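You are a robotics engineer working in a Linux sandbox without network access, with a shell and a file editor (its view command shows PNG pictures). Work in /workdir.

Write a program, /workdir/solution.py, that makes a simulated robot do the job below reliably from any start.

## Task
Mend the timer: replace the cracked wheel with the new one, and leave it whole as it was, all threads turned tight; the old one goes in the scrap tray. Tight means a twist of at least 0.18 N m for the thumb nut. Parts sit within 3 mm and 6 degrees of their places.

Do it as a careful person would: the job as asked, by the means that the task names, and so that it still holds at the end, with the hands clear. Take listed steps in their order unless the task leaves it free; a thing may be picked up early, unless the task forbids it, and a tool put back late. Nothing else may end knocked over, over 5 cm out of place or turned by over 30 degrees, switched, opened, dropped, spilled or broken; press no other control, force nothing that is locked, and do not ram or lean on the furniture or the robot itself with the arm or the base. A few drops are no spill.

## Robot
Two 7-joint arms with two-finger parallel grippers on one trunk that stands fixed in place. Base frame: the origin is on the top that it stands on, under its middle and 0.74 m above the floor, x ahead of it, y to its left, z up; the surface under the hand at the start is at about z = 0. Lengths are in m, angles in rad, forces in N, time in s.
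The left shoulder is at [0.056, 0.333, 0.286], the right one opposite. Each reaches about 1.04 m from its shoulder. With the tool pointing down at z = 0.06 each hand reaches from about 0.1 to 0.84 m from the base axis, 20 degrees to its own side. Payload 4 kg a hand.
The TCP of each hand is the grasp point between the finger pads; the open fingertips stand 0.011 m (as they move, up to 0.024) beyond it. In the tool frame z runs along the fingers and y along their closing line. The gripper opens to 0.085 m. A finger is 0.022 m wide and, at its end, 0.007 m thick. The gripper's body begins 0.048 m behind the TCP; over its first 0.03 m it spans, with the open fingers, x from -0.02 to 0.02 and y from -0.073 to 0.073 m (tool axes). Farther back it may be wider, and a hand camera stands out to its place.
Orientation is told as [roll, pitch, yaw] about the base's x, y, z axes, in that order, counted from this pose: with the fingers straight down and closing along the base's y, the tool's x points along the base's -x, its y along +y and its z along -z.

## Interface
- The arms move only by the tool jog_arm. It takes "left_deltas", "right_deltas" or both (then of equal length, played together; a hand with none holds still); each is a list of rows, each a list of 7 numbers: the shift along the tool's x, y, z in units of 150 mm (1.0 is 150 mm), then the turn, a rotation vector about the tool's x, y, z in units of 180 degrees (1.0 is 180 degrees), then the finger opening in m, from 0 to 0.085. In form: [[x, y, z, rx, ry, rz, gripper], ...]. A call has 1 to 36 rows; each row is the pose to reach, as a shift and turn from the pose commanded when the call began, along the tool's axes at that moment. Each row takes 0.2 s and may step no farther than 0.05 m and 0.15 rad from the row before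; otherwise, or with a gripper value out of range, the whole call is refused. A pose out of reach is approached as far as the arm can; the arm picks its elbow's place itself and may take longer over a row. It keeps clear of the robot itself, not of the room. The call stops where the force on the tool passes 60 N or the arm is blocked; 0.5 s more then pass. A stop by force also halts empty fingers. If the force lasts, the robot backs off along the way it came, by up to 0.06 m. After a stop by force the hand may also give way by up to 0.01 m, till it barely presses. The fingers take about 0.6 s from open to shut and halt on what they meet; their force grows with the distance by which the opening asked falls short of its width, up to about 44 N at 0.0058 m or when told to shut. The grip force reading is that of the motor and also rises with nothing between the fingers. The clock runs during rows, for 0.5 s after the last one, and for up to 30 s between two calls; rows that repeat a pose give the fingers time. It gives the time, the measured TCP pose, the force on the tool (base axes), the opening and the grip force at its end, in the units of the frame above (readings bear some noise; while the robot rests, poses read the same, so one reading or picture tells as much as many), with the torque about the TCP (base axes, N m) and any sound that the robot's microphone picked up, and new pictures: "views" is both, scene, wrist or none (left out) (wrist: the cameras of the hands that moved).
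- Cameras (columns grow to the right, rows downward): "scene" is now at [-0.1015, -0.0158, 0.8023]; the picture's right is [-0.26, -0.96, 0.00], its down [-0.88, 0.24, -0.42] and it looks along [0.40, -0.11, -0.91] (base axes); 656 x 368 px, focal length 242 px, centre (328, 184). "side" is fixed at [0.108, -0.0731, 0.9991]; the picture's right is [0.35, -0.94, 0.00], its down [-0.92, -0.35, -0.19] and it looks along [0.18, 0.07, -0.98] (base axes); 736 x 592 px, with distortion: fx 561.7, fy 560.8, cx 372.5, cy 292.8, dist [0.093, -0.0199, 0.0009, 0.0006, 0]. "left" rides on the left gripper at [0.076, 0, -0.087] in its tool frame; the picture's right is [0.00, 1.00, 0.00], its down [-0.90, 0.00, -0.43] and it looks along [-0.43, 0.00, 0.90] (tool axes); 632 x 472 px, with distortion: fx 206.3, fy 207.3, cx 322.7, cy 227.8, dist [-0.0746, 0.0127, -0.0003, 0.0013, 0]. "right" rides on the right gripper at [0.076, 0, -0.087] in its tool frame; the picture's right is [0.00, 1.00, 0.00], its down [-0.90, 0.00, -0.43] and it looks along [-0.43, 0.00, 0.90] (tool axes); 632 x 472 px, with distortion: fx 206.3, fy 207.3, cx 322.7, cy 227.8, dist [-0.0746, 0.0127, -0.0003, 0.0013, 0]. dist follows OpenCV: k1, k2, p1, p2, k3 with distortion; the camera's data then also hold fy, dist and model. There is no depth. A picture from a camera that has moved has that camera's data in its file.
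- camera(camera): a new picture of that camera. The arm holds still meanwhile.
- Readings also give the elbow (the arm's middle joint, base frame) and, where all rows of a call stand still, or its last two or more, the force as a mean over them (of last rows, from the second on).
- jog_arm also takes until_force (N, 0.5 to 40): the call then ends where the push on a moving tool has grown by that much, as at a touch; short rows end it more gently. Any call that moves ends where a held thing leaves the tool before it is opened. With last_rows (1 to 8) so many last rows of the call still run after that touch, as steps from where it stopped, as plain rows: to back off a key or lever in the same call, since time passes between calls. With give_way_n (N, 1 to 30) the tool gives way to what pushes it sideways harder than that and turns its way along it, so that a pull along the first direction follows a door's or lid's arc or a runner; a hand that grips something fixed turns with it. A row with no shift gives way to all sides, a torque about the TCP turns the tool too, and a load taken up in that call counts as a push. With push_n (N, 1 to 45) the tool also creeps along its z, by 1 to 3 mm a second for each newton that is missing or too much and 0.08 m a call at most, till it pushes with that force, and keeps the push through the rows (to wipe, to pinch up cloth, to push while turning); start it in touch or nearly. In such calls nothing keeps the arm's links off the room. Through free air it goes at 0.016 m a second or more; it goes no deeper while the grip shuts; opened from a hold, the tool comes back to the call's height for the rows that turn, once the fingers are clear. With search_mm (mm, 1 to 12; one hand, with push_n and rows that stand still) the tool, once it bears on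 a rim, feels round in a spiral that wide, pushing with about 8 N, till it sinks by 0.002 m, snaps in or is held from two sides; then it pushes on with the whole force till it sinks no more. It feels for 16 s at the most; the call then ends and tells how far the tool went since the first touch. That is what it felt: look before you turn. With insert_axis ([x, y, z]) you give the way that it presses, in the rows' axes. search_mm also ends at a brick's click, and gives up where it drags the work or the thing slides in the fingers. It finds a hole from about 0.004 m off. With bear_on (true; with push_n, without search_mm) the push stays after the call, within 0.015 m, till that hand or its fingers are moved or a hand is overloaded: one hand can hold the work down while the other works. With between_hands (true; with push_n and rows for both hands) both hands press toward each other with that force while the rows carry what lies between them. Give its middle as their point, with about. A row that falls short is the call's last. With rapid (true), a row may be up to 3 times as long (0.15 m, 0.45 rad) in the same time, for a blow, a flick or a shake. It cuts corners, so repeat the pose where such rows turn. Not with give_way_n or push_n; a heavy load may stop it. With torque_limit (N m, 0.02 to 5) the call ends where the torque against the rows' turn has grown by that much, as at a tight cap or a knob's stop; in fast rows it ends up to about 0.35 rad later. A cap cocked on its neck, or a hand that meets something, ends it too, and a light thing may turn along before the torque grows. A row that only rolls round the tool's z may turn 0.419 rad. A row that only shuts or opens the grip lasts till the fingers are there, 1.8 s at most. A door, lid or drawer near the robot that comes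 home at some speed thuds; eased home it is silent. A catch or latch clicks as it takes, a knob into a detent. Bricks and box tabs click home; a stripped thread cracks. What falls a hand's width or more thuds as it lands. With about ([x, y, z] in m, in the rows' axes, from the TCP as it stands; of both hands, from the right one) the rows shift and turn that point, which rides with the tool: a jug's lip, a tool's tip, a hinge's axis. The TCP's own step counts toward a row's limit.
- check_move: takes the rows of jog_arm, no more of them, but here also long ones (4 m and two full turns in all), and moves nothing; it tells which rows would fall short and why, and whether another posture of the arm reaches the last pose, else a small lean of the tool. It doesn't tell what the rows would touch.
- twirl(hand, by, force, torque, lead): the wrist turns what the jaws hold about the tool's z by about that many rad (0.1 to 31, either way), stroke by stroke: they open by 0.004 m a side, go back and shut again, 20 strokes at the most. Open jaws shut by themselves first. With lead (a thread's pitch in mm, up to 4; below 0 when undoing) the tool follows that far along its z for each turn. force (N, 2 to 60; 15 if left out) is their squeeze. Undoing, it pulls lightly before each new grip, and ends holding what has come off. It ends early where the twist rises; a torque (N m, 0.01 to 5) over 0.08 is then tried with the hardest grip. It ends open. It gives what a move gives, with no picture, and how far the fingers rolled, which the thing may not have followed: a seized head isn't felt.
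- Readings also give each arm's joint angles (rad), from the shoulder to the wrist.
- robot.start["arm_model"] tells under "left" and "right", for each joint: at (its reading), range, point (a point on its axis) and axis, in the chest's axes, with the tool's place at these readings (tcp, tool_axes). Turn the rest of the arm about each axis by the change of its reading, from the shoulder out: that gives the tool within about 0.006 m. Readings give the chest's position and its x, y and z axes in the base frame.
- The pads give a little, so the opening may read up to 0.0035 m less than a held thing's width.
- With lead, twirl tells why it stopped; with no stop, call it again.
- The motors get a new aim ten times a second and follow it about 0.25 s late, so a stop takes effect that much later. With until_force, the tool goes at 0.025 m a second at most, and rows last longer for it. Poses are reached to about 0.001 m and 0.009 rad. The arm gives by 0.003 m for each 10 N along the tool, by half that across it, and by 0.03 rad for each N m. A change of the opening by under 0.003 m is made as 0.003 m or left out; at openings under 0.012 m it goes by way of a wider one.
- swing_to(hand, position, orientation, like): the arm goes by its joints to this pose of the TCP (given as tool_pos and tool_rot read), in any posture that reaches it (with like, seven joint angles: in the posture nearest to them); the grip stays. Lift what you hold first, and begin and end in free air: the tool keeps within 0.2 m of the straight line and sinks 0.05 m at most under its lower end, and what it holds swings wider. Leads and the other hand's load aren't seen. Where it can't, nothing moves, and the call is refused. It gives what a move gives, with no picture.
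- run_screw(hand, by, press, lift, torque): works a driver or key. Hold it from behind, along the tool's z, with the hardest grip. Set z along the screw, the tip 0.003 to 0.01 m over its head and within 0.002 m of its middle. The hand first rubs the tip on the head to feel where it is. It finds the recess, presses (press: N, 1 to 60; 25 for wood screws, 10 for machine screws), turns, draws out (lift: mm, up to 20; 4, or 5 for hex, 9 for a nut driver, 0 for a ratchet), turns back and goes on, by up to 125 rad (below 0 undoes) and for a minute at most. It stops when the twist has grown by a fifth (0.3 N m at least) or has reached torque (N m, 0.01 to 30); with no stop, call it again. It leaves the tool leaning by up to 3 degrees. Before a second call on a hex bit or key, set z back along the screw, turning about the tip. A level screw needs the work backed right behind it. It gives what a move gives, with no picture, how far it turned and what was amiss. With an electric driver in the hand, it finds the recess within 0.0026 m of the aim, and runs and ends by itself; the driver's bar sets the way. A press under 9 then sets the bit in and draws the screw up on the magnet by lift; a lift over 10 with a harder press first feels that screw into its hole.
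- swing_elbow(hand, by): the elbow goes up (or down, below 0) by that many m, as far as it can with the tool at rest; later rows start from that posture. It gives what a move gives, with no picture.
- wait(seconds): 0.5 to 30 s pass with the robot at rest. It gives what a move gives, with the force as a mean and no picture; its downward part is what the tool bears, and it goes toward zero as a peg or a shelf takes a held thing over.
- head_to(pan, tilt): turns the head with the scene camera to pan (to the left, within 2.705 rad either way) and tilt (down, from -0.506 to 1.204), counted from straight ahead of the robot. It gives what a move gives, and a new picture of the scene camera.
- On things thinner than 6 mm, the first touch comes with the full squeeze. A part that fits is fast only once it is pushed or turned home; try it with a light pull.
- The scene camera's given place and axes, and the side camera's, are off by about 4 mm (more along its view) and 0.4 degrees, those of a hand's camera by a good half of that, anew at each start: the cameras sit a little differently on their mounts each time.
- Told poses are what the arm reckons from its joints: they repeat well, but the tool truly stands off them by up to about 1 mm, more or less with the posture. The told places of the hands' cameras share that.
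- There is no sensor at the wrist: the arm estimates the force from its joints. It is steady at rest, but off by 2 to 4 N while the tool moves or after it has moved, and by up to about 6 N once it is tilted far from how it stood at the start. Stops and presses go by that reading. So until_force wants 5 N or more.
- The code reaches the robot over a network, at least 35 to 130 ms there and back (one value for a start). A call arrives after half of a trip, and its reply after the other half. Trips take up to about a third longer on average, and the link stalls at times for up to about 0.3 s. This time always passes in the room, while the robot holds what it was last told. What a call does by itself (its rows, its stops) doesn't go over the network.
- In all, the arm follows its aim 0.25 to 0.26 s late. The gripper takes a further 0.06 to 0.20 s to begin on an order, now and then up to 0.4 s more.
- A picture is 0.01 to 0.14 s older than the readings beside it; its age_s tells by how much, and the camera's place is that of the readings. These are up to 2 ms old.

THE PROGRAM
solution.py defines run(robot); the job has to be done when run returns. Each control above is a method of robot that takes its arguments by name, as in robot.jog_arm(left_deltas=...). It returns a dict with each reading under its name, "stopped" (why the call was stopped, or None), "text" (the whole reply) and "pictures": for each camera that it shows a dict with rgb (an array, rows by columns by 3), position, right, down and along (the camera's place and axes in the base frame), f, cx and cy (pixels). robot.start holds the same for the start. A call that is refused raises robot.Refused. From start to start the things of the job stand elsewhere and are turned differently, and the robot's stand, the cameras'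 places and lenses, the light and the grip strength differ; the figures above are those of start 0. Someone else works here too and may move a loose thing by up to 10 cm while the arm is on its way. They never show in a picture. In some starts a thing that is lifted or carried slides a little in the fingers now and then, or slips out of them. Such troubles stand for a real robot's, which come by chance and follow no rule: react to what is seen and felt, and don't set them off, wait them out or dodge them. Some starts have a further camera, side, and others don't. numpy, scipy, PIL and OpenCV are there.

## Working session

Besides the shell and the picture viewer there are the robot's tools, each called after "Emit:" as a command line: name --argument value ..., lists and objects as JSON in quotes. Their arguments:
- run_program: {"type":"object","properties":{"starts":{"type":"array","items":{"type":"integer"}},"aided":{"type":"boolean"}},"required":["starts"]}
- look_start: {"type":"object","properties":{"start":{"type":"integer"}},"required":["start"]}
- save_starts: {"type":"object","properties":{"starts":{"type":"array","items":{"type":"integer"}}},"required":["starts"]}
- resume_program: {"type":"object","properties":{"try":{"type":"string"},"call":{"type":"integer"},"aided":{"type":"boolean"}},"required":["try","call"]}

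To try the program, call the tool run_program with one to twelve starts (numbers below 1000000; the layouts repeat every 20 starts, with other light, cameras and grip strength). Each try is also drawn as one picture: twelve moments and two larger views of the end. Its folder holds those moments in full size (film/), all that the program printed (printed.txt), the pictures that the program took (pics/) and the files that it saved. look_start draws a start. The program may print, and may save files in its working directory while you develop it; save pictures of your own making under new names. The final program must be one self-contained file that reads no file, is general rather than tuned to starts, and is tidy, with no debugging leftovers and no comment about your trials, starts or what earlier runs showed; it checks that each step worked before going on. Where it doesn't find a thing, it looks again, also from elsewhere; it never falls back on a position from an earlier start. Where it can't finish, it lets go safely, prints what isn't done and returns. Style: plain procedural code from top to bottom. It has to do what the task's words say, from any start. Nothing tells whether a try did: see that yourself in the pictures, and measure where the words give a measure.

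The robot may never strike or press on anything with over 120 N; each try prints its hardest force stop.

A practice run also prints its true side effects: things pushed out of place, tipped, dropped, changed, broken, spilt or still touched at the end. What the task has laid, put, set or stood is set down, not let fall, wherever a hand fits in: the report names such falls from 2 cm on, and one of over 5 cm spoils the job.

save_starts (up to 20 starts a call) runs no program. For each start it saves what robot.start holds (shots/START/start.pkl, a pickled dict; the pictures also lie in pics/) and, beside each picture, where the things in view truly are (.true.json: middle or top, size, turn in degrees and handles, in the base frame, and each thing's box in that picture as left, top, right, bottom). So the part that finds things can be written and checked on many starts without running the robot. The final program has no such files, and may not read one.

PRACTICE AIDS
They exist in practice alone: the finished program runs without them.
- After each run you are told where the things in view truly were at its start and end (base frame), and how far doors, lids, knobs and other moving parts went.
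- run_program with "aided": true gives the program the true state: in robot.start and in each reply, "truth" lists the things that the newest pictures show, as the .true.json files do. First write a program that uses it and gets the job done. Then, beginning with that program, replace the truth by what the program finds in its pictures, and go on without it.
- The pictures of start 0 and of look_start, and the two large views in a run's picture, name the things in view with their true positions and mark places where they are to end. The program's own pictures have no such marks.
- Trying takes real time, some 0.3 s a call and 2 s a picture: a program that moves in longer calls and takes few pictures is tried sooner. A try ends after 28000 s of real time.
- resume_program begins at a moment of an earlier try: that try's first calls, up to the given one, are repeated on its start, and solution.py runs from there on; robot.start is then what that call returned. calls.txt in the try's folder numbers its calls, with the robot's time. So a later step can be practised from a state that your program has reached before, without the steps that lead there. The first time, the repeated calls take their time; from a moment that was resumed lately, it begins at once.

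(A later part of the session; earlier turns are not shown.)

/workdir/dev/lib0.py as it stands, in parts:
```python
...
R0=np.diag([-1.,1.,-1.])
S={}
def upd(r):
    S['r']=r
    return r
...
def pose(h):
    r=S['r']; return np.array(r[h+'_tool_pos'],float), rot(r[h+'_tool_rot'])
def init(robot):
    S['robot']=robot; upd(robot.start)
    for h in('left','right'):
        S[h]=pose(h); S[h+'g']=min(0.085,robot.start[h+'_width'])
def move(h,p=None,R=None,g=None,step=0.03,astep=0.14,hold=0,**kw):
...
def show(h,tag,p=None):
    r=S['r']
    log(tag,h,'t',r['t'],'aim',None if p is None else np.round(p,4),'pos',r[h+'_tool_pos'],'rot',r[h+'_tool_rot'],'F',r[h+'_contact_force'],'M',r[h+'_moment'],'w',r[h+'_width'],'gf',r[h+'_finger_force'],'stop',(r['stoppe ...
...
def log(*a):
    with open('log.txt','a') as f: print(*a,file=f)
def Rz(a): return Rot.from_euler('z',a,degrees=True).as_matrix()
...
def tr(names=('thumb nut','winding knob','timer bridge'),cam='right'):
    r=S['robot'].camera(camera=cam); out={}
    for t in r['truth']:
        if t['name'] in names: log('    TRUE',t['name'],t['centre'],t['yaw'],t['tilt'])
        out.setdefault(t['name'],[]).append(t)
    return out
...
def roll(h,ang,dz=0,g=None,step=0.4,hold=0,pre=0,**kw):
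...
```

View /workdir/v/a.png

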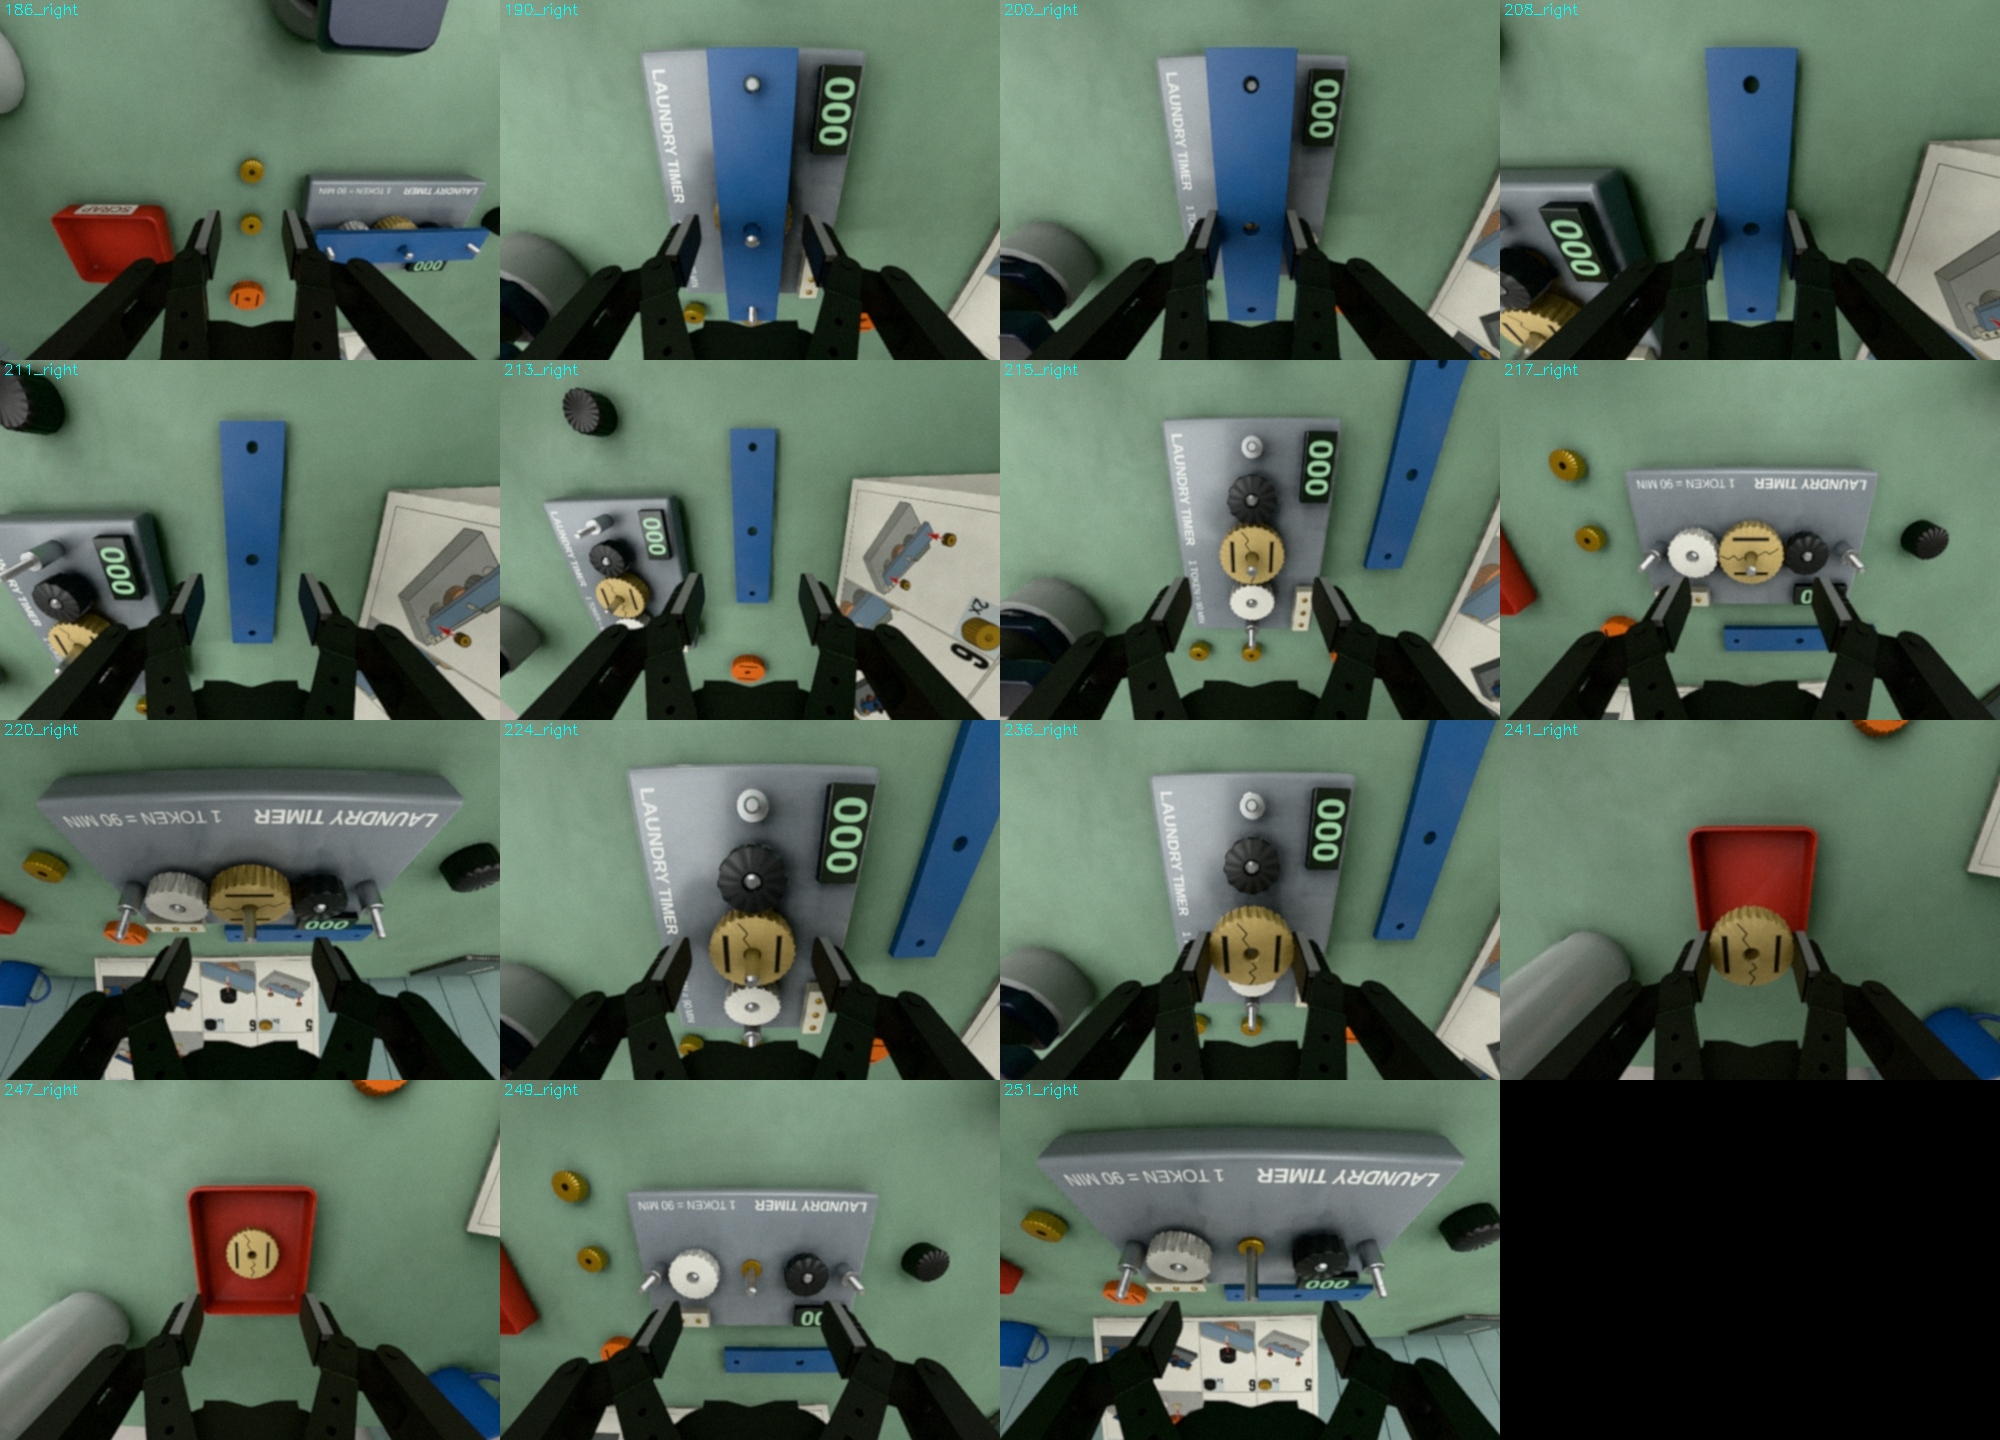

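```bash
cd /workdir; tail -2 runs/006_start0/calls.txt; cat > dev/e6.py <<'E'
ALL=('thumb nut','winding knob','timer bridge','cracked wheel','new wheel','token timer chassis','timer gear','ratchet gear')
def run(robot):
    init(robot); h='right'; S['rightg']=0.085; S[h]=(np.array([0.24,0.0993,0.10]),R0)
    c=np.array([0.24,0.0993,0]); Rm=Rz(-90)@R0
    p=np.array([0.372,-0.067,0])
    move(h,c+[0,0,0.12]); move(h,p+[0,0,0.12],Rz(-6)@R0,g=0.07)
    move(h,p+[0,0,0.024],step=0.02); move(h,g=0.0); tr(('new wheel',))
    move(h,p+[0,0,0.12]); move(h,c+[0,0,0.12],Rm); tr(('new wheel',))
    for off in ((0,0),(0.001,0),(0,0.001),(0.002,0),(0,-0.002),(0.003,0)):
        log('== wheel',off)
        o=np.array([*off,0])
        move(h,c+o+[0,0,0.096],step=0.01)
        move(h,c+o+[0,0,0.05],step=0.003,until_force=8); tr(('new wheel','token timer chassis'))
        move(h,c+o+[0,0,0.096],step=0.01)
    log('== search')
    move(h,c+o+[0,0,0.093],step=0.01)
    r=upd(robot.jog_arm(right_deltas=[[0,0,0,0,0,0,0]]*3,push_n=10,search_mm=5)); show(h,'search'); log(r['text']); S[h]=pose(h); tr(('new wheel','token timer chassis'))
    move(h,c+[0,0,0.05],Rm,step=0.003,until_force=8)
    move(h,g=0.062); move(h,c+[0,0,0.12]); tr(ALL)
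    p=np.array([0.38,0.16,0])
    move(h,p+[0,0,0.12]); move(h,p+[0,0,0.0235],step=0.02,g=0.056); move(h,g=0.0); move(h,p+[0,0,0.12]); move(h,c+[0,0,0.12]); tr(('timer bridge',))
    for off,yw in (((0,0),0),((0.001,0),0),((0,0.001),0),((0,0),1),((0.002,0),0),((0,-0.002),0),((0,0),2)):
        log('== bridge',off,yw)
        o=np.array([*off,0])
        move(h,c+o+[0,0,0.096],Rz(yw)@Rm,step=0.01)
        move(h,c+o+[0,0,0.065],step=0.003,until_force=8); tr(('timer bridge','token timer chassis'))
        move(h,c+o+[0,0,0.096],step=0.01)
    move(h,c+[0,0,0.096],Rm,step=0.01)
    move(h,c+[0,0,0.065],step=0.003,until_force=8); tr(('timer bridge','token timer chassis'))
    move(h,g=0.06); move(h,c+[0,0,0.12]); tr(ALL)
    p=np.array([0.2393,-0.0605,0])
    move(h,p+[0,0,0.12],R0,g=0.04); move(h,p+[0,0,0.0265],step=0.02); move(h,g=0.0); move(h,p+[0,0,0.12]); move(h,c+[0,-0.08,0.12]); tr(('thumb nut',))
    for off in ((0,0),(0.001,0),(0,0.001),(0.002,0),(0,-0.002)):
        log('== nut',off)
        o=np.array([*off,0])+[0,-0.08,0]
        move(h,c+o+[0,0,0.098],step=0.01)
        move(h,c+o+[0,0,0.08],step=0.002,until_force=8); tr(('thumb nut','token timer chassis'))
        move(h,c+o+[0,0,0.098],step=0.01)
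E
cat dev/lib0.py dev/e6.py > solution.py
```

```text
213 336.8 s camera
214 338.3 s jog_arm
```

Emit:
resume_program --try "006_start0" --call 214 --aided true

```text
start 0: the program ran to its end; ended at 466 s after 105 calls; force stops 0; side effects: meter nut2 is still touched; picture: runs/007_start0/film.png
truly, at the start (base frame, m): timer bridge middle [0.24, 0.1, 0.05], turned -90.0 degrees; ratchet gear middle [0.24, 0.145, 0.037], turned -90.0 degrees; new wheel middle [0.372, -0.067, 0.007], turned 174.0 degrees; timer gear middle [0.24, 0.053, 0.037], turned -90.0 degrees; thumb nut middle [0.24, 0.18, 0.061], turned -90.0 degrees; thumb nut middle [0.24, 0.02, 0.061], turned -90.0 degrees; winding knob middle [0.24, 0.1, 0.066], turned -90.0 degrees; cracked wheel middle [0.24, 0.1, 0.037], turned -90.0 degrees; meter scrap top [0.27, -0.23, 0.004], turned -90.0 degrees; leaflet middle [0.586, 0.009, 0.133], turned -87.0 degrees; scrap tray middle [0.27, -0.23, 0.015], turned -90.0 degrees; token timer chassis middle [0.24, 0.1, 0.034], turned -90.0 degrees
truly, at the end (base frame, m): timer bridge middle [0.239, 0.096, 0.05], turned -90.0 degrees; ratchet gear middle [0.24, 0.141, 0.037], turned -91.0 degrees; new wheel middle [0.239, 0.096, 0.037], turned 89.0 degrees; timer gear middle [0.239, 0.049, 0.037], turned -91.0 degrees; thumb nut middle [0.17, -0.06, 0.007], turned 110.0 degrees; thumb nut middle [0.24, 0.015, 0.079], turned 108.0 degrees; winding knob middle [0.24, 0.27, 0.011], turned -145.0 degrees; cracked wheel middle [0.27, -0.23, 0.011], turned -90.0 degrees; meter scrap top [0.27, -0.23, 0.004], turned -90.0 degrees; token timer chassis middle [0.24, 0.096, 0.034], turned -91.0 degrees; scrap tray middle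 [0.27, -0.23, 0.015], turned -90.0 degrees; leaflet middle [0.586, 0.009, 0.133], turned -87.0 degrees; repairs book middle [0.6, 0.62, 0.007], turned -10.0 degrees
```

```bash
cd /workdir; cat runs/007_start0/log.txt | dev/lg | grep -v "0.096\] F\|winding\|gear\|cracked\|^left\|0.17, -0.06\|0.09[5678][0-9]*\] F"
```

```text
move 339.1 pos [0.2398, 0.0988, 0.1203] F [-0.3, 1.8, -1.1] M [-0.06, -0.29, 0.1] w 0.0853 gf 0.1 
move 341.2 pos [0.3722, -0.0676, 0.12] F [-1.4, 0.8, -2.3] M [-0.09, -0.26, 0.16] w 0.0704 gf 0.1 
move 342.9 pos [0.3712, -0.0675, 0.0238] F [-0.1, -0.6, 0.1] M [0.14, -0.24, 0.27] w 0.0704 gf 0.1 
move 344.6 pos [0.3712, -0.0676, 0.024] F [0.1, -0.7, -0.2] M [0.05, -0.14, 0.31] w 0.052 gf 43.7 
    TRUE new wheel [0.372, -0.068, 0.007] 174.0 0
move 346.0 pos [0.3713, -0.0679, 0.1201] F [0.5, 0.9, -0.6] M [0.21, -0.13, -0.01] w 0.052 gf 43.9 
move 348.8 pos [0.2399, 0.0995, 0.1202] F [1.2, -0.8, -0.9] M [0.11, 0.02, 0.09] w 0.052 gf 44.3 
    TRUE new wheel [0.24, 0.098, 0.103] 90.0 0
== wheel (0, 0)
move 354.1 pos [0.2399, 0.0996, 0.0541] F [0.0, 1.2, 0.9] M [0.12, -0.18, 0.02] w 0.052 gf 43.1 stop 16 (right hand): touch []
    TRUE new wheel [0.24, 0.098, 0.037] 90.0 0
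    TRUE token timer chassis [0.24, 0.099, 0.034] -90.0 0
== wheel (0.001, 0)
move 360.4 pos [0.2403, 0.0997, 0.054] F [-0.9, 3.2, 2.0] M [-0.27, -0.35, 0.02] w 0.052 gf 43.8 stop 16 (right hand): touch []
    TRUE new wheel [0.241, 0.098, 0.037] 90.0 0
    TRUE token timer chassis [0.24, 0.099, 0.034] -90.0 0
== wheel (0, 0.001)
move 366.8 pos [0.2402, 0.0997, 0.0539] F [-1.1, 0.7, 0.8] M [0.06, -0.27, 0.32] w 0.052 gf 44.1 stop 16 (right hand): touch []
    TRUE new wheel [0.24, 0.098, 0.037] 90.0 0
    TRUE token timer chassis [0.24, 0.099, 0.034] -90.0 0
== wheel (0.002, 0)
move 373.2 pos [0.2408, 0.0998, 0.054] F [-1.1, 1.0, 0.7] M [0.04, -0.11, 0.19] w 0.052 gf 44.2 stop 16 (right hand): touch []
    TRUE new wheel [0.241, 0.099, 0.037] 90.0 0
    TRUE token timer chassis [0.24, 0.099, 0.034] -90.0 0
== wheel (0, -0.002)
move 377.0 pos [0.2419, 0.0969, 0.091] F [-1.1, 0.6, -0.6] M [-0.13, -0.4, 0.18] w 0.052 gf 43.8 stop 5 (right hand): touch  []
    TRUE new wheel [0.242, 0.096, 0.074] 90.0 0
    TRUE token timer chassis [0.24, 0.099, 0.034] -90.0 0
== wheel (0.003, 0)
move 380.2 pos [0.242, 0.0996, 0.0895] F [-1.6, 0.2, 0.9] M [-0.1, -0.11, 0.1] w 0.052 gf 43.7 stop 5 (right hand): touch  []
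    TRUE new wheel [0.242, 0.099, 0.072] 90.0 1
    TRUE token timer chassis [0.24, 0.099, 0.034] -90.0 0
== search
move 381.8 pos [0.2436, 0.0983, 0.0924] F [-0.1, -0.7, -1.1] M [0.31, -0.13, 0.08] w 0.052 gf 44.1 
search 388.9 pos [0.2397, 0.0998, 0.0539] F [1.8, -0.5, 1.2] M [0.17, 0.07, 0.0] w 0.052 gf 43.5 stop 3 (right hand): it sank and bears again, or is held from two sides; the com ['the right tool went since the first touch: [-0.0044, 0.0012, 
t: 388.9
right_tool_pos: [0.2397, 0.0998, 0.0539]
right_tool_rot: [0.004, 0.002, -1.573]
right_contact_force: [1.8, -0.5, 1.2]
right_mean force: [0.42, 0.1, 5.52]
right_moment: [0.17, 0.07, 0.0]
right_width: 0.052
right_finger_force: 43.5
right_joint angles: [0.75, 0.82, -0.679, 1.758, 0.688, 0.813, -0.195]
right_elbow: [0.2878, -0.1271, 0.576]
right joints allow a turn about the tool's z of: [4.189, -3.665]
the right tool went since the first touch: [-0.0044, 0.0012, -0.037]
chest position: [-0.0001, -0.0001, 0.2859]
chest axes: [[1.0, 0.0, 0.0], [0.0, 1.0, 0.0], [0.0, 0.0, 1.0]]
head pan, tilt: [-0.265, 1.141]
3 (right hand): it sank and bears again, or is held from two sides; the commanded pose is now the measured one
    TRUE new wheel [0.24, 0.099, 0.037] 90.0 0
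    TRUE token timer chassis [0.24, 0.099, 0.034] -90.0 0
move 390.2 pos [0.24, 0.0997, 0.0539] F [2.3, 0.3, 2.2] M [-0.05, 0.18, 0.13] w 0.052 gf 43.8 stop 2 (right hand): touch  []
move 391.2 pos [0.2399, 0.0998, 0.0539] F [2.3, 0.6, 1.5] M [-0.05, 0.19, 0.13] w 0.0616 gf 0.0 
move 392.3 pos [0.24, 0.099, 0.1205] F [0.1, 1.6, -1.8] M [-0.11, -0.11, 0.05] w 0.0616 gf 0.0 
    TRUE timer bridge [0.38, 0.16, 0.004] -90.0 0
    TRUE new wheel [0.24, 0.099, 0.037] 90.0 0
    TRUE thumb nut [0.239, -0.061, 0.007] 108.0 0
    TRUE token timer chassis [0.24, 0.099, 0.034] -90.0 0
move 394.3 pos [0.3798, 0.1598, 0.1198] F [0.5, 0.6, -1.0] M [0.07, -0.01, 0.31] w 0.0616 gf 0.1 
move 395.9 pos [0.3796, 0.1597, 0.0232] F [2.0, 1.2, 0.2] M [-0.21, 0.13, 0.1] w 0.0555 gf 0.0 
move 397.5 pos [0.3799, 0.1599, 0.0241] F [0.3, 0.7, 2.1] M [-0.26, -0.27, 0.13] w 0.04 gf 44.0 
move 398.9 pos [0.3798, 0.1595, 0.1207] F [-1.7, 1.0, -2.6] M [-0.12, -0.29, 0.06] w 0.04 gf 44.2 
move 400.6 pos [0.2397, 0.0999, 0.1204] F [2.4, 1.3, -2.0] M [-0.13, 0.08, 0.05] w 0.04 gf 43.2 
    TRUE timer bridge [0.24, 0.1, 0.1] -90.0 0
== bridge (0, 0) 0
move 404.8 pos [0.2401, 0.099, 0.0703] F [0.1, 1.0, 1.8] M [-0.03, -0.12, 0.17] w 0.04 gf 44.4 stop 11 (right hand): touch []
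    TRUE timer bridge [0.24, 0.099, 0.05] -90.0 0
    TRUE token timer chassis [0.24, 0.099, 0.034] -90.0 0
== bridge (0.001, 0) 0
move 409.5 pos [0.241, 0.0993, 0.07] F [0.7, 0.2, 1.7] M [-0.08, 0.04, 0.38] w 0.04 gf 43.4 stop 11 (right hand): touch []
    TRUE timer bridge [0.241, 0.099, 0.05] -90.0 0
    TRUE token timer chassis [0.24, 0.099, 0.034] -90.0 0
== bridge (0, 0.001) 0
move 414.4 pos [0.2395, 0.1001, 0.0701] F [-0.3, 0.2, -1.1] M [0.14, -0.22, 0.16] w 0.04 gf 43.9 stop 11 (right hand): touch []
    TRUE timer bridge [0.239, 0.1, 0.05] -90.0 0
    TRUE token timer chassis [0.24, 0.099, 0.034] -90.0 0
== bridge (0, 0) 1
move 419.3 pos [0.2401, 0.1001, 0.0699] F [-0.8, 1.0, 0.3] M [0.13, -0.35, -0.08] w 0.04 gf 44.2 stop 11 (right hand): touch []
    TRUE timer bridge [0.24, 0.1, 0.05] -89.0 0
    TRUE token timer chassis [0.24, 0.099, 0.034] -90.0 0
== bridge (0.002, 0) 0
move 424.1 pos [0.2412, 0.099, 0.0703] F [-0.8, -0.3, 0.0] M [-0.09, -0.13, -0.05] w 0.04 gf 43.6 stop 11 (right hand): touch []
    TRUE timer bridge [0.241, 0.099, 0.05] -90.0 0
    TRUE token timer chassis [0.24, 0.099, 0.034] -90.0 0
== bridge (0, -0.002) 0
move 429.0 pos [0.2408, 0.0985, 0.0701] F [0.9, 4.2, -2.0] M [-0.07, 0.0, 0.02] w 0.04 gf 43.8 stop 11 (right hand): touch []
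    TRUE timer bridge [0.241, 0.098, 0.05] -90.0 0
    TRUE token timer chassis [0.24, 0.099, 0.034] -90.0 0
== bridge (0, 0) 2
move 432.5 pos [0.2403, 0.0988, 0.0888] F [1.4, -0.2, -1.2] M [0.4, 0.17, 0.27] w 0.04 gf 43.8 stop 5 (right hand): touch  []
    TRUE timer bridge [0.241, 0.099, 0.069] -88.0 0
    TRUE token timer chassis [0.24, 0.099, 0.034] -90.0 0
move 437.0 pos [0.2399, 0.0984, 0.0701] F [-0.4, -0.5, -1.3] M [-0.03, -0.2, 0.18] w 0.04 gf 43.4 stop 11 (right hand): touch []
    TRUE timer bridge [0.24, 0.098, 0.05] -90.0 0
    TRUE token timer chassis [0.24, 0.099, 0.034] -90.0 0
move 438.0 pos [0.2398, 0.0984, 0.07] F [-0.3, -0.3, -2.1] M [0.1, -0.27, 0.15] w 0.0608 gf 0.1 
move 439.0 pos [0.2399, 0.0992, 0.1207] F [0.7, 1.2, -0.3] M [-0.23, -0.17, 0.03] w 0.0608 gf 0.0 
    TRUE timer bridge [0.24, 0.098, 0.05] -90.0 0
    TRUE new wheel [0.24, 0.099, 0.037] 90.0 0
    TRUE thumb nut [0.239, -0.061, 0.007] 108.0 0
    TRUE token timer chassis [0.24, 0.099, 0.034] -90.0 0
move 442.1 pos [0.2393, -0.0611, 0.1196] F [0.8, 1.5, -0.3] M [-0.14, 0.11, 0.14] w 0.0408 gf 0.1 
move 443.6 pos [0.2388, -0.0604, 0.026] F [2.6, -0.9, 0.4] M [-0.02, 0.11, 0.12] w 0.0408 gf 0.1 
move 444.8 pos [0.2389, -0.0605, 0.026] F [2.8, -1.1, 0.7] M [-0.02, 0.08, 0.13] w 0.0248 gf 43.8 
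move 446.2 pos [0.2388, -0.0606, 0.1204] F [1.4, 1.0, -3.5] M [-0.07, -0.12, 0.0] w 0.0248 gf 44.3 
move 447.3 pos [0.2393, 0.0198, 0.1191] F [1.8, -0.2, -1.5] M [0.06, 0.14, 0.24] w 0.0248 gf 43.8 
    TRUE thumb nut [0.239, 0.02, 0.1] 108.0 0
== nut (0, 0)
move 450.6 pos [0.2401, 0.0189, 0.0859] F [1.9, 0.2, -0.1] M [-0.09, 0.1, 0.17] w 0.0248 gf 44.0 stop 8 (right hand): touch  []
    TRUE thumb nut [0.24, 0.019, 0.067] 108.0 0
    TRUE token timer chassis [0.24, 0.099, 0.034] -90.0 0
== nut (0.001, 0)
move 454.2 pos [0.24, 0.0194, 0.0891] F [-0.4, 0.6, 0.9] M [-0.23, -0.18, 0.17] w 0.0248 gf 44.0 stop 7 (right hand): touch  []
    TRUE thumb nut [0.24, 0.02, 0.07] 108.0 0
    TRUE token timer chassis [0.24, 0.099, 0.034] -90.0 0
move 455.0 pos [0.2418, 0.0201, 0.0993] F [0.1, 0.9, -2.9] M [-0.24, 0.03, 0.24] w 0.0248 gf 43.8 
== nut (0, 0.001)
move 457.8 pos [0.2402, 0.0202, 0.0899] F [-1.2, -0.5, -2.0] M [-0.06, -0.11, -0.07] w 0.0248 gf 43.4 stop 7 (right hand): touch  []
    TRUE thumb nut [0.24, 0.02, 0.071] 108.0 0
    TRUE token timer chassis [0.24, 0.099, 0.034] -90.0 0
== nut (0.002, 0)
move 461.2 pos [0.2426, 0.0201, 0.0911] F [-0.1, 1.5, 1.9] M [-0.21, -0.18, 0.19] w 0.0248 gf 43.9 stop 6 (right hand): touch  []
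    TRUE thumb nut [0.243, 0.02, 0.072] 108.0 0
    TRUE token timer chassis [0.24, 0.099, 0.034] -90.0 0
== nut (0, -0.002)
move 465.1 pos [0.2397, 0.0186, 0.0861] F [1.8, 3.7, 2.0] M [-0.02, 0.04, 0.12] w 0.0248 gf 44.1 stop 9 (right hand): touch  []
    TRUE thumb nut [0.24, 0.019, 0.067] 108.0 0
    TRUE token timer chassis [0.24, 0.099, 0.034] -90.0 0
```

```bash
cd /workdir; tail -3 runs/007_start0/log.txt | dev/lg;  grep -n " 450.6\| 451\.\| 447.3" runs/007_start0/calls.txt; cat > dev/e7.py <<'E'
ALL=('thumb nut','winding knob','timer bridge','cracked wheel','new wheel','token timer chassis','timer gear','ratchet gear')
def run(robot):
    init(robot); h='right'; S['rightg']=0.0; S[h]=(pose(h)[0],R0)
    c=np.array([0.24,0.0993,0]); Rm=Rz(-90)@R0
    p=c+[0,-0.08,0]; z=0.0859
    move(h,p+[0,0,z-0.001]); z-=0.001
    a=np.radians(200)
    roll(h,-a,dz=-0.001*200/360,torque_limit=0.15); z-=0.00055; tr(('thumb nut','token timer chassis'))
    z0=pose(h)[0][2]
    move(h,p+[0,0,z+0.003]); move(h,p+[0,0,z]); z+=0.0005
    A=np.radians(240)
    for i in range(12):
        move(h,p+[0,0,z],g=0.036)
        yaw=np.arctan2(S[h][1][0,1]*-1,S[h][1][1,1]); 
        if yaw>np.radians(60): yaw-=2*np.pi
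        roll(h,np.radians(40)-yaw,g=0.036); move(h,p+[0,0,z],Rz(40)@R0)
        move(h,g=0.0)
        r=roll(h,-A,dz=-0.001*240/360,torque_limit=0.15,step=0.3); z-=0.001*240/360; tr(('thumb nut','token timer chassis'))
        if r['stopped']: log(r['text']); break
    for i in range(25):
        r=roll(h,-0.02,hold=2); log('yaw',r['right_tool_rot'][2]); 
        if i%3==0: tr(('thumb nut','token timer chassis'))
E
cat dev/lib0.py dev/e7.py > solution.py
```

```text
    TRUE thumb nut [0.24, 0.019, 0.067] 108.0 0
    TRUE token timer chassis [0.24, 0.099, 0.034] -90.0 0
move 466.2 pos [0.2402, 0.0152, 0.0978] F [1.5, 1.3, -2.3] M [-0.15, -0.05, 0.14] w 0.0248 gf 44.3 
298:298 447.3 s jog_arm
301:301 450.6 s jog_arm
302:302 450.6 s camera
303:303 451.6 s jog_arm
```

Emit:
resume_program --try "007_start0" --call 301 --aided true

```text
start 0: the program ran to its end; ended at 494 s after 45 calls; force stops 0; side effects: meter nut2 is still touched; picture: runs/008_start0/film.png
truly, at the start (base frame, m): timer bridge middle [0.24, 0.1, 0.05], turned -90.0 degrees; ratchet gear middle [0.24, 0.145, 0.037], turned -90.0 degrees; new wheel middle [0.372, -0.067, 0.007], turned 174.0 degrees; timer gear middle [0.24, 0.053, 0.037], turned -90.0 degrees; thumb nut middle [0.24, 0.18, 0.061], turned -90.0 degrees; thumb nut middle [0.24, 0.02, 0.061], turned -90.0 degrees; winding knob middle [0.24, 0.1, 0.066], turned -90.0 degrees; cracked wheel middle [0.24, 0.1, 0.037], turned -90.0 degrees; meter scrap top [0.27, -0.23, 0.004], turned -90.0 degrees; leaflet middle [0.586, 0.009, 0.133], turned -87.0 degrees; scrap tray middle [0.27, -0.23, 0.015], turned -90.0 degrees; token timer chassis middle [0.24, 0.1, 0.034], turned -90.0 degrees
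truly, at the end (base frame, m): timer bridge middle [0.24, 0.098, 0.05], turned -90.0 degrees; ratchet gear middle [0.241, 0.144, 0.037], turned -90.0 degrees; new wheel middle [0.24, 0.099, 0.037], turned 90.0 degrees; timer gear middle [0.24, 0.052, 0.037], turned -90.0 degrees; thumb nut middle [0.17, -0.06, 0.007], turned 110.0 degrees; thumb nut middle [0.24, 0.019, 0.066], turned -128.0 degrees; winding knob middle [0.24, 0.27, 0.011], turned -145.0 degrees; cracked wheel middle [0.27, -0.23, 0.011], turned -90.0 degrees; meter scrap top [0.27, -0.23, 0.004], turned -90.0 degrees; token timer chassis middle [0.24, 0.099, 0.034], turned -90.0 degrees; scrap tray middle [0.27, -0.23, 0.015], turned -90.0 degrees; leaflet middle [0.586, 0.009, 0.133], turned -87.0 degrees; repairs book middle [0.6, 0.62, 0.007], turned -10.0 degrees
```

```bash
cd /workdir; cat runs/008_start0/log.txt | dev/lg | grep -v "0.17, -0.06\|^left\|^chest\|^head"
```

```text
move 451.3 pos [0.2401, 0.0189, 0.0861] F [1.1, -2.2, 3.1] M [-0.06, 0.11, 0.17] w 0.0248 gf 44.3 
roll 455.5 pos [0.2397, 0.0188, 0.0855] F [-1.0, -1.2, 3.5] M [-0.37, 0.08, -0.03] w 0.0248 gf 44.2 
    TRUE thumb nut [0.24, 0.019, 0.066] -92.0 0
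    TRUE token timer chassis [0.24, 0.099, 0.034] -90.0 0
move 456.3 pos [0.2397, 0.0188, 0.0855] F [-0.1, 0.0, -4.5] M [-0.35, -0.07, -0.02] w 0.0248 gf 44.0 
move 457.1 pos [0.2397, 0.0188, 0.0855] F [-1.2, -1.6, 3.3] M [-0.43, -0.06, -0.01] w 0.0248 gf 43.7 
move 458.6 pos [0.2403, 0.0196, 0.0853] F [0.7, 1.1, 0.0] M [-0.07, -0.17, 0.29] w 0.0356 gf 0.0 
roll 462.3 pos [0.2407, 0.0199, 0.0848] F [2.0, 0.9, 0.7] M [-0.1, 0.16, 0.17] w 0.0356 gf 0.0 
move 463.0 pos [0.2403, 0.0199, 0.0846] F [2.0, 1.0, 0.8] M [-0.05, 0.18, 0.24] w 0.0356 gf 0.1 
move 464.2 pos [0.2407, 0.0196, 0.0848] F [1.8, -1.2, 0.7] M [-0.02, -0.21, -0.11] w 0.0256 gf 43.8 
roll 465.1 pos [0.2407, 0.0195, 0.0848] F [0.0, 0.8, 0.1] M [-0.1, -0.32, 0.02] w 0.0256 gf 43.9 stop 2 (right hand): the torque grew by the amount asked; the commanded pose is  []
    TRUE thumb nut [0.24, 0.019, 0.066] -99.0 0
    TRUE token timer chassis [0.24, 0.099, 0.034] -90.0 0
t: 465.1
right_tool_pos: [0.2407, 0.0195, 0.0848]
right_tool_rot: [-0.003, 0.0, 0.576]
right_contact_force: [0.0, 0.8, 0.1]
right_moment: [-0.1, -0.32, 0.02]
right_width: 0.0256
right_finger_force: 43.9
right_joint angles: [0.4, 0.848, -1.105, 1.97, 0.951, 0.97, 1.724]
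right_elbow: [0.3511, -0.2171, 0.5691]
right joints allow a turn about the tool's z of: [6.283, -1.571]
2 (right hand): the torque grew by the amount asked; the commanded pose is now the measured one
roll 466.3 pos [0.2407, 0.0195, 0.0848] F [0.1, 0.8, -0.4] M [0.08, -0.05, 0.09] w 0.0256 gf 44.0 
yaw 0.56
    TRUE thumb nut [0.24, 0.019, 0.066] -100.0 0
    TRUE token timer chassis [0.24, 0.099, 0.034] -90.0 0
roll 467.5 pos [0.2407, 0.0195, 0.0848] F [0.0, 1.6, 0.3] M [-0.2, -0.13, 0.2] w 0.0256 gf 44.0 
yaw 0.538
roll 468.6 pos [0.2407, 0.0195, 0.0848] F [-0.1, 2.1, -0.2] M [-0.12, -0.16, 0.15] w 0.0256 gf 44.5 
yaw 0.52
roll 469.8 pos [0.2407, 0.0195, 0.0848] F [0.6, 1.4, 0.5] M [-0.12, 0.01, -0.02] w 0.0256 gf 43.9 
yaw 0.499
    TRUE thumb nut [0.24, 0.019, 0.066] -104.0 0
    TRUE token timer chassis [0.24, 0.099, 0.034] -90.0 0
roll 471.0 pos [0.2407, 0.0195, 0.0848] F [0.0, 2.1, 0.0] M [-0.2, -0.29, 0.02] w 0.0256 gf 43.8 
yaw 0.482
roll 472.1 pos [0.2407, 0.0195, 0.0848] F [-0.1, 1.1, 0.0] M [-0.14, -0.15, 0.21] w 0.0256 gf 44.3 
yaw 0.46
roll 473.3 pos [0.2408, 0.0194, 0.0848] F [-0.3, 1.6, -0.7] M [-0.3, -0.3, 0.19] w 0.0256 gf 43.5 
yaw 0.438
    TRUE thumb nut [0.24, 0.019, 0.066] -107.0 0
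    TRUE token timer chassis [0.24, 0.099, 0.034] -90.0 0
roll 474.5 pos [0.2408, 0.0194, 0.0848] F [-0.4, 1.0, -0.5] M [-0.23, -0.13, 0.22] w 0.0256 gf 44.1 
yaw 0.42
roll 475.7 pos [0.2408, 0.0194, 0.0848] F [0.4, 1.8, -0.7] M [-0.36, -0.2, 0.1] w 0.0256 gf 43.4 
yaw 0.398
roll 476.8 pos [0.2408, 0.0194, 0.0848] F [0.3, 1.0, -0.4] M [-0.33, -0.32, 0.09] w 0.0256 gf 43.8 
yaw 0.38
    TRUE thumb nut [0.24, 0.019, 0.066] -111.0 0
    TRUE token timer chassis [0.24, 0.099, 0.034] -90.0 0
roll 478.0 pos [0.2408, 0.0194, 0.0848] F [0.2, 1.4, -0.7] M [-0.25, 0.01, 0.19] w 0.0256 gf 43.5 
yaw 0.358
roll 479.2 pos [0.2408, 0.0194, 0.0848] F [-0.5, 1.6, -1.4] M [-0.14, -0.18, 0.3] w 0.0256 gf 43.7 
yaw 0.34
roll 480.3 pos [0.2408, 0.0194, 0.0848] F [-0.5, 1.5, -2.0] M [-0.2, -0.25, 0.21] w 0.0256 gf 44.3 
yaw 0.319
    TRUE thumb nut [0.24, 0.019, 0.066] -114.0 0
    TRUE token timer chassis [0.24, 0.099, 0.034] -90.0 0
roll 481.5 pos [0.2405, 0.0192, 0.0847] F [-1.1, 1.2, -1.7] M [-0.21, -0.14, 0.27] w 0.0256 gf 43.9 
yaw 0.297
roll 482.7 pos [0.2405, 0.0192, 0.0847] F [-1.3, 1.0, -0.8] M [-0.01, -0.21, 0.07] w 0.0256 gf 43.9 
yaw 0.279
roll 483.8 pos [0.2405, 0.0192, 0.0847] F [-1.2, 1.8, -1.6] M [0.0, -0.43, 0.09] w 0.0256 gf 43.9 
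yaw 0.257
    TRUE thumb nut [0.24, 0.019, 0.066] -118.0 0
    TRUE token timer chassis [0.24, 0.099, 0.034] -90.0 0
roll 485.0 pos [0.2405, 0.0192, 0.0847] F [-0.4, 1.0, -1.0] M [0.0, -0.1, 0.11] w 0.0256 gf 43.6 
yaw 0.239
roll 486.2 pos [0.2405, 0.0192, 0.0847] F [0.2, 1.5, -1.0] M [-0.01, -0.18, 0.1] w 0.0256 gf 43.8 
yaw 0.217
roll 487.3 pos [0.2405, 0.0192, 0.0847] F [-0.7, 1.8, -1.1] M [-0.34, -0.12, 0.27] w 0.0256 gf 43.6 
yaw 0.201
    TRUE thumb nut [0.24, 0.019, 0.066] -121.0 0
    TRUE token timer chassis [0.24, 0.099, 0.034] -90.0 0
roll 488.5 pos [0.2405, 0.0192, 0.0847] F [-0.3, 1.2, -0.3] M [-0.19, -0.16, 0.07] w 0.0256 gf 43.5 
yaw 0.178
roll 489.7 pos [0.2405, 0.0191, 0.0847] F [0.3, 1.2, -0.6] M [-0.26, -0.09, 0.23] w 0.0256 gf 44.5 
yaw 0.161
roll 490.8 pos [0.2406, 0.0191, 0.0847] F [0.4, 0.7, -1.5] M [-0.14, -0.17, 0.05] w 0.0256 gf 43.7 
yaw 0.138
    TRUE thumb nut [0.24, 0.019, 0.066] -125.0 0
    TRUE token timer chassis [0.24, 0.099, 0.034] -90.0 0
roll 492.0 pos [0.2406, 0.0191, 0.0847] F [0.4, 0.5, -0.3] M [-0.06, -0.24, 0.14] w 0.0256 gf 43.4 
yaw 0.12
roll 493.2 pos [0.2406, 0.0191, 0.0847] F [0.9, 0.8, 0.7] M [-0.02, -0.1, 0.18] w 0.0256 gf 43.7 
yaw 0.099
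roll 494.3 pos [0.2406, 0.0191, 0.0847] F [0.5, 0.6, 0.0] M [-0.31, 0.02, 0.04] w 0.0256 gf 43.5 
yaw 0.076
    TRUE thumb nut [0.24, 0.019, 0.066] -128.0 0
    TRUE token timer chassis [0.24, 0.099, 0.034] -90.0 0
```

```bash
cd /workdir; tail -2 runs/008_start0/calls.txt; cat > dev/e8.py <<'E'
def mz(n=8):
    v=[upd(S['robot'].wait(seconds=0.5))['right_moment'][2] for i in range(n)]
    log('   Mz',np.round(np.mean(v),3),np.round(np.std(v),3),'yaw',S['r']['right_tool_rot'][2])
def run(robot):
    init(robot); h='right'; S['rightg']=0.0; S[h]=(pose(h)[0],Rz(np.degrees(0.076))@R0)
    c=np.array([0.24,0.0993,0]); Rm=Rz(-90)@R0
    p=c+[0,-0.08,0]; z=0.0848
    A=np.radians(240)
    for i in range(12):
        move(h,p+[0,0,z],g=0.036)
        yaw=np.arctan2(S[h][1][0,1]*-1,S[h][1][1,1]); 
        if yaw>np.radians(60): yaw-=2*np.pi
        roll(h,np.radians(40)-yaw,g=0.036); move(h,p+[0,0,z],Rz(40)@R0)
        move(h,g=0.0)
        r=roll(h,-A,dz=-0.001*240/360,torque_limit=0.4,step=0.3); z-=0.001*240/360; tr(('thumb nut','token timer chassis'))
        if r['stopped']: break
    mz()
    for i in range(10):
        r=roll(h,-0.04,hold=2); mz(); tr(('thumb nut','token timer chassis'))
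E
cat dev/lib0.py dev/e8.py > solution.py
```

```text
345 494.3 s jog_arm
346 494.4 s camera
```

Emit:
resume_program --try "008_start0" --call 345 --aided true

```text
start 0: the program ran to its end; ended at 692 s after 162 calls; force stops 0; side effects: meter bridge is still touched; meter nut2 is still touched; picture: runs/009_start0/film.png
truly, at the start (base frame, m): timer bridge middle [0.24, 0.1, 0.05], turned -90.0 degrees; ratchet gear middle [0.24, 0.145, 0.037], turned -90.0 degrees; new wheel middle [0.372, -0.067, 0.007], turned 174.0 degrees; timer gear middle [0.24, 0.053, 0.037], turned -90.0 degrees; thumb nut middle [0.24, 0.18, 0.061], turned -90.0 degrees; thumb nut middle [0.24, 0.02, 0.061], turned -90.0 degrees; winding knob middle [0.24, 0.1, 0.066], turned -90.0 degrees; cracked wheel middle [0.24, 0.1, 0.037], turned -90.0 degrees; meter scrap top [0.27, -0.23, 0.004], turned -90.0 degrees; leaflet middle [0.586, 0.009, 0.133], turned -87.0 degrees; scrap tray middle [0.27, -0.23, 0.015], turned -90.0 degrees; token timer chassis middle [0.24, 0.1, 0.034], turned -90.0 degrees
truly, at the end (base frame, m): timer bridge middle [0.24, 0.098, 0.05], turned -90.0 degrees; ratchet gear middle [0.241, 0.144, 0.037], turned -91.0 degrees; new wheel middle [0.24, 0.099, 0.037], turned 89.0 degrees; timer gear middle [0.24, 0.052, 0.037], turned -91.0 degrees; thumb nut middle [0.17, -0.06, 0.007], turned 110.0 degrees; thumb nut middle [0.239, 0.019, 0.061], turned 85.0 degrees; winding knob middle [0.24, 0.27, 0.011], turned -145.0 degrees; cracked wheel middle [0.27, -0.23, 0.011], turned -90.0 degrees; meter scrap top [0.27, -0.23, 0.004], turned -90.0 degrees; token timer chassis middle [0.24, 0.099, 0.034], turned -90.0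 degrees; scrap tray middle [0.27, -0.23, 0.015], turned -90.0 degrees; leaflet middle [0.586, 0.009, 0.133], turned -87.0 degrees; repairs book middle [0.6, 0.62, 0.007], turned -10.0 degrees
```

```bash
cd /workdir; cat runs/009_start0/log.txt | dev/lg | grep -v "0.17, -0.06\|^left\|^chest\|^head\|^move\|gf 0\."
```

```text
roll 502.1 pos [0.2396, 0.019, 0.0839] F [-1.2, -4.0, 0.1] M [-0.13, 0.09, 0.18] w 0.0256 gf 43.9 
    TRUE thumb nut [0.24, 0.019, 0.066] -9.0 0
    TRUE token timer chassis [0.24, 0.099, 0.034] -90.0 0
roll 513.5 pos [0.2399, 0.0189, 0.0833] F [1.6, -3.4, 0.2] M [-0.11, 0.21, 0.1] w 0.026 gf 44.0 
    TRUE thumb nut [0.24, 0.019, 0.065] 110.0 0
    TRUE token timer chassis [0.24, 0.099, 0.034] -90.0 0
roll 524.5 pos [0.2395, 0.0189, 0.0823] F [0.3, -2.1, -0.7] M [-0.04, 0.11, 0.17] w 0.0248 gf 44.0 
    TRUE thumb nut [0.24, 0.019, 0.064] -129.0 0
    TRUE token timer chassis [0.24, 0.099, 0.034] -90.0 0
roll 534.7 pos [0.2398, 0.0191, 0.0823] F [-1.2, -1.7, -0.2] M [-0.19, -0.16, 0.08] w 0.0256 gf 43.6 
    TRUE thumb nut [0.24, 0.019, 0.064] -11.0 0
    TRUE token timer chassis [0.24, 0.099, 0.034] -90.0 0
roll 545.3 pos [0.2398, 0.0188, 0.0815] F [-2.0, -2.2, -1.1] M [-0.2, -0.2, 0.11] w 0.026 gf 44.0 
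    TRUE thumb nut [0.24, 0.019, 0.063] 109.0 0
    TRUE token timer chassis [0.24, 0.099, 0.034] -90.0 0
roll 556.4 pos [0.2399, 0.019, 0.0803] F [0.2, -3.0, 1.6] M [0.16, 0.23, 0.21] w 0.0248 gf 43.8 
    TRUE thumb nut [0.24, 0.019, 0.062] -129.0 0
    TRUE token timer chassis [0.24, 0.099, 0.034] -90.0 0
roll 566.8 pos [0.2397, 0.0189, 0.08] F [-2.2, -4.7, 0.0] M [0.22, -0.16, 0.19] w 0.0256 gf 43.9 
    TRUE thumb nut [0.24, 0.019, 0.062] -11.0 0
    TRUE token timer chassis [0.24, 0.099, 0.034] -90.0 0
roll 577.7 pos [0.2396, 0.0191, 0.0796] F [-2.0, -3.3, 2.8] M [-0.2, 0.13, 0.14] w 0.026 gf 43.4 
    TRUE thumb nut [0.24, 0.019, 0.061] 109.0 0
    TRUE token timer chassis [0.24, 0.099, 0.034] -90.0 0
roll 586.2 pos [0.2398, 0.0191, 0.0783] F [0.7, -0.8, -0.7] M [-0.17, -0.07, -0.18] w 0.0248 gf 43.8 stop 3 (right hand): the torque grew by the amount asked; the commanded pose is  []
    TRUE thumb nut [0.24, 0.019, 0.061] 85.0 0
    TRUE token timer chassis [0.24, 0.099, 0.034] -90.0 0
   Mz 0.071 0.107 yaw 0.244
roll 596.5 pos [0.24, 0.019, 0.0781] F [0.8, 1.5, -0.8] M [-0.18, -0.21, 0.45] w 0.0248 gf 43.5 
   Mz 0.338 0.079 yaw 0.209
    TRUE thumb nut [0.24, 0.019, 0.061] 85.0 0
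    TRUE token timer chassis [0.24, 0.099, 0.034] -90.0 0
roll 606.9 pos [0.2398, 0.0191, 0.0781] F [0.4, 1.9, -4.8] M [0.21, -0.2, 0.56] w 0.0248 gf 44.4 
   Mz 0.471 0.089 yaw 0.171
    TRUE thumb nut [0.24, 0.019, 0.061] 85.0 0
    TRUE token timer chassis [0.24, 0.099, 0.034] -90.0 0
roll 616.6 pos [0.2386, 0.0192, 0.0778] F [-0.7, 3.2, -5.9] M [0.15, 0.3, 0.86] w 0.0252 gf 43.6 
   Mz 0.512 0.089 yaw 0.138
    TRUE thumb nut [0.24, 0.019, 0.061] 85.0 0
    TRUE token timer chassis [0.24, 0.099, 0.034] -90.0 0
roll 626.1 pos [0.2396, 0.019, 0.0776] F [-0.6, 2.6, -2.4] M [-0.3, 0.18, 0.72] w 0.0252 gf 43.2 
   Mz 0.499 0.125 yaw 0.094
    TRUE thumb nut [0.24, 0.019, 0.061] 85.0 0
    TRUE token timer chassis [0.24, 0.099, 0.034] -90.0 0
roll 635.6 pos [0.2392, 0.019, 0.0775] F [-3.5, 3.1, -6.2] M [-0.21, -0.16, 0.67] w 0.0256 gf 43.8 
   Mz 0.4 0.169 yaw 0.051
    TRUE thumb nut [0.24, 0.019, 0.061] 85.0 0
    TRUE token timer chassis [0.24, 0.099, 0.034] -90.0 0
roll 645.2 pos [0.2393, 0.019, 0.0775] F [0.3, 0.3, -2.3] M [-0.03, 0.0, 0.62] w 0.0256 gf 44.2 
   Mz 0.392 0.097 yaw 0.012
    TRUE thumb nut [0.24, 0.019, 0.061] 85.0 0
    TRUE token timer chassis [0.24, 0.099, 0.034] -90.0 0
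roll 654.7 pos [0.2396, 0.0188, 0.0776] F [0.5, 1.1, -4.0] M [0.15, 0.06, 0.57] w 0.0256 gf 43.6 
   Mz 0.256 0.148 yaw -0.033
    TRUE thumb nut [0.24, 0.019, 0.061] 85.0 0
    TRUE token timer chassis [0.24, 0.099, 0.034] -90.0 0
roll 664.3 pos [0.2387, 0.0191, 0.0777] F [-3.2, 2.3, -4.5] M [0.12, -0.04, 0.77] w 0.026 gf 43.3 
   Mz 0.339 0.11 yaw -0.073
    TRUE thumb nut [0.24, 0.019, 0.061] 85.0 0
    TRUE token timer chassis [0.24, 0.099, 0.034] -90.0 0
roll 673.9 pos [0.239, 0.019, 0.0779] F [-2.1, 0.5, -4.4] M [0.26, -0.29, 0.57] w 0.026 gf 44.0 
   Mz 0.471 0.127 yaw -0.11
    TRUE thumb nut [0.239, 0.019, 0.061] 85.0 0
    TRUE token timer chassis [0.24, 0.099, 0.034] -91.0 0
roll 683.4 pos [0.2397, 0.0187, 0.0779] F [-1.1, 2.4, -5.9] M [-0.11, -0.15, 0.42] w 0.026 gf 43.7 
   Mz 0.186 0.091 yaw -0.157
    TRUE thumb nut [0.239, 0.019, 0.061] 85.0 0
    TRUE token timer chassis [0.24, 0.099, 0.034] -90.0 0
```

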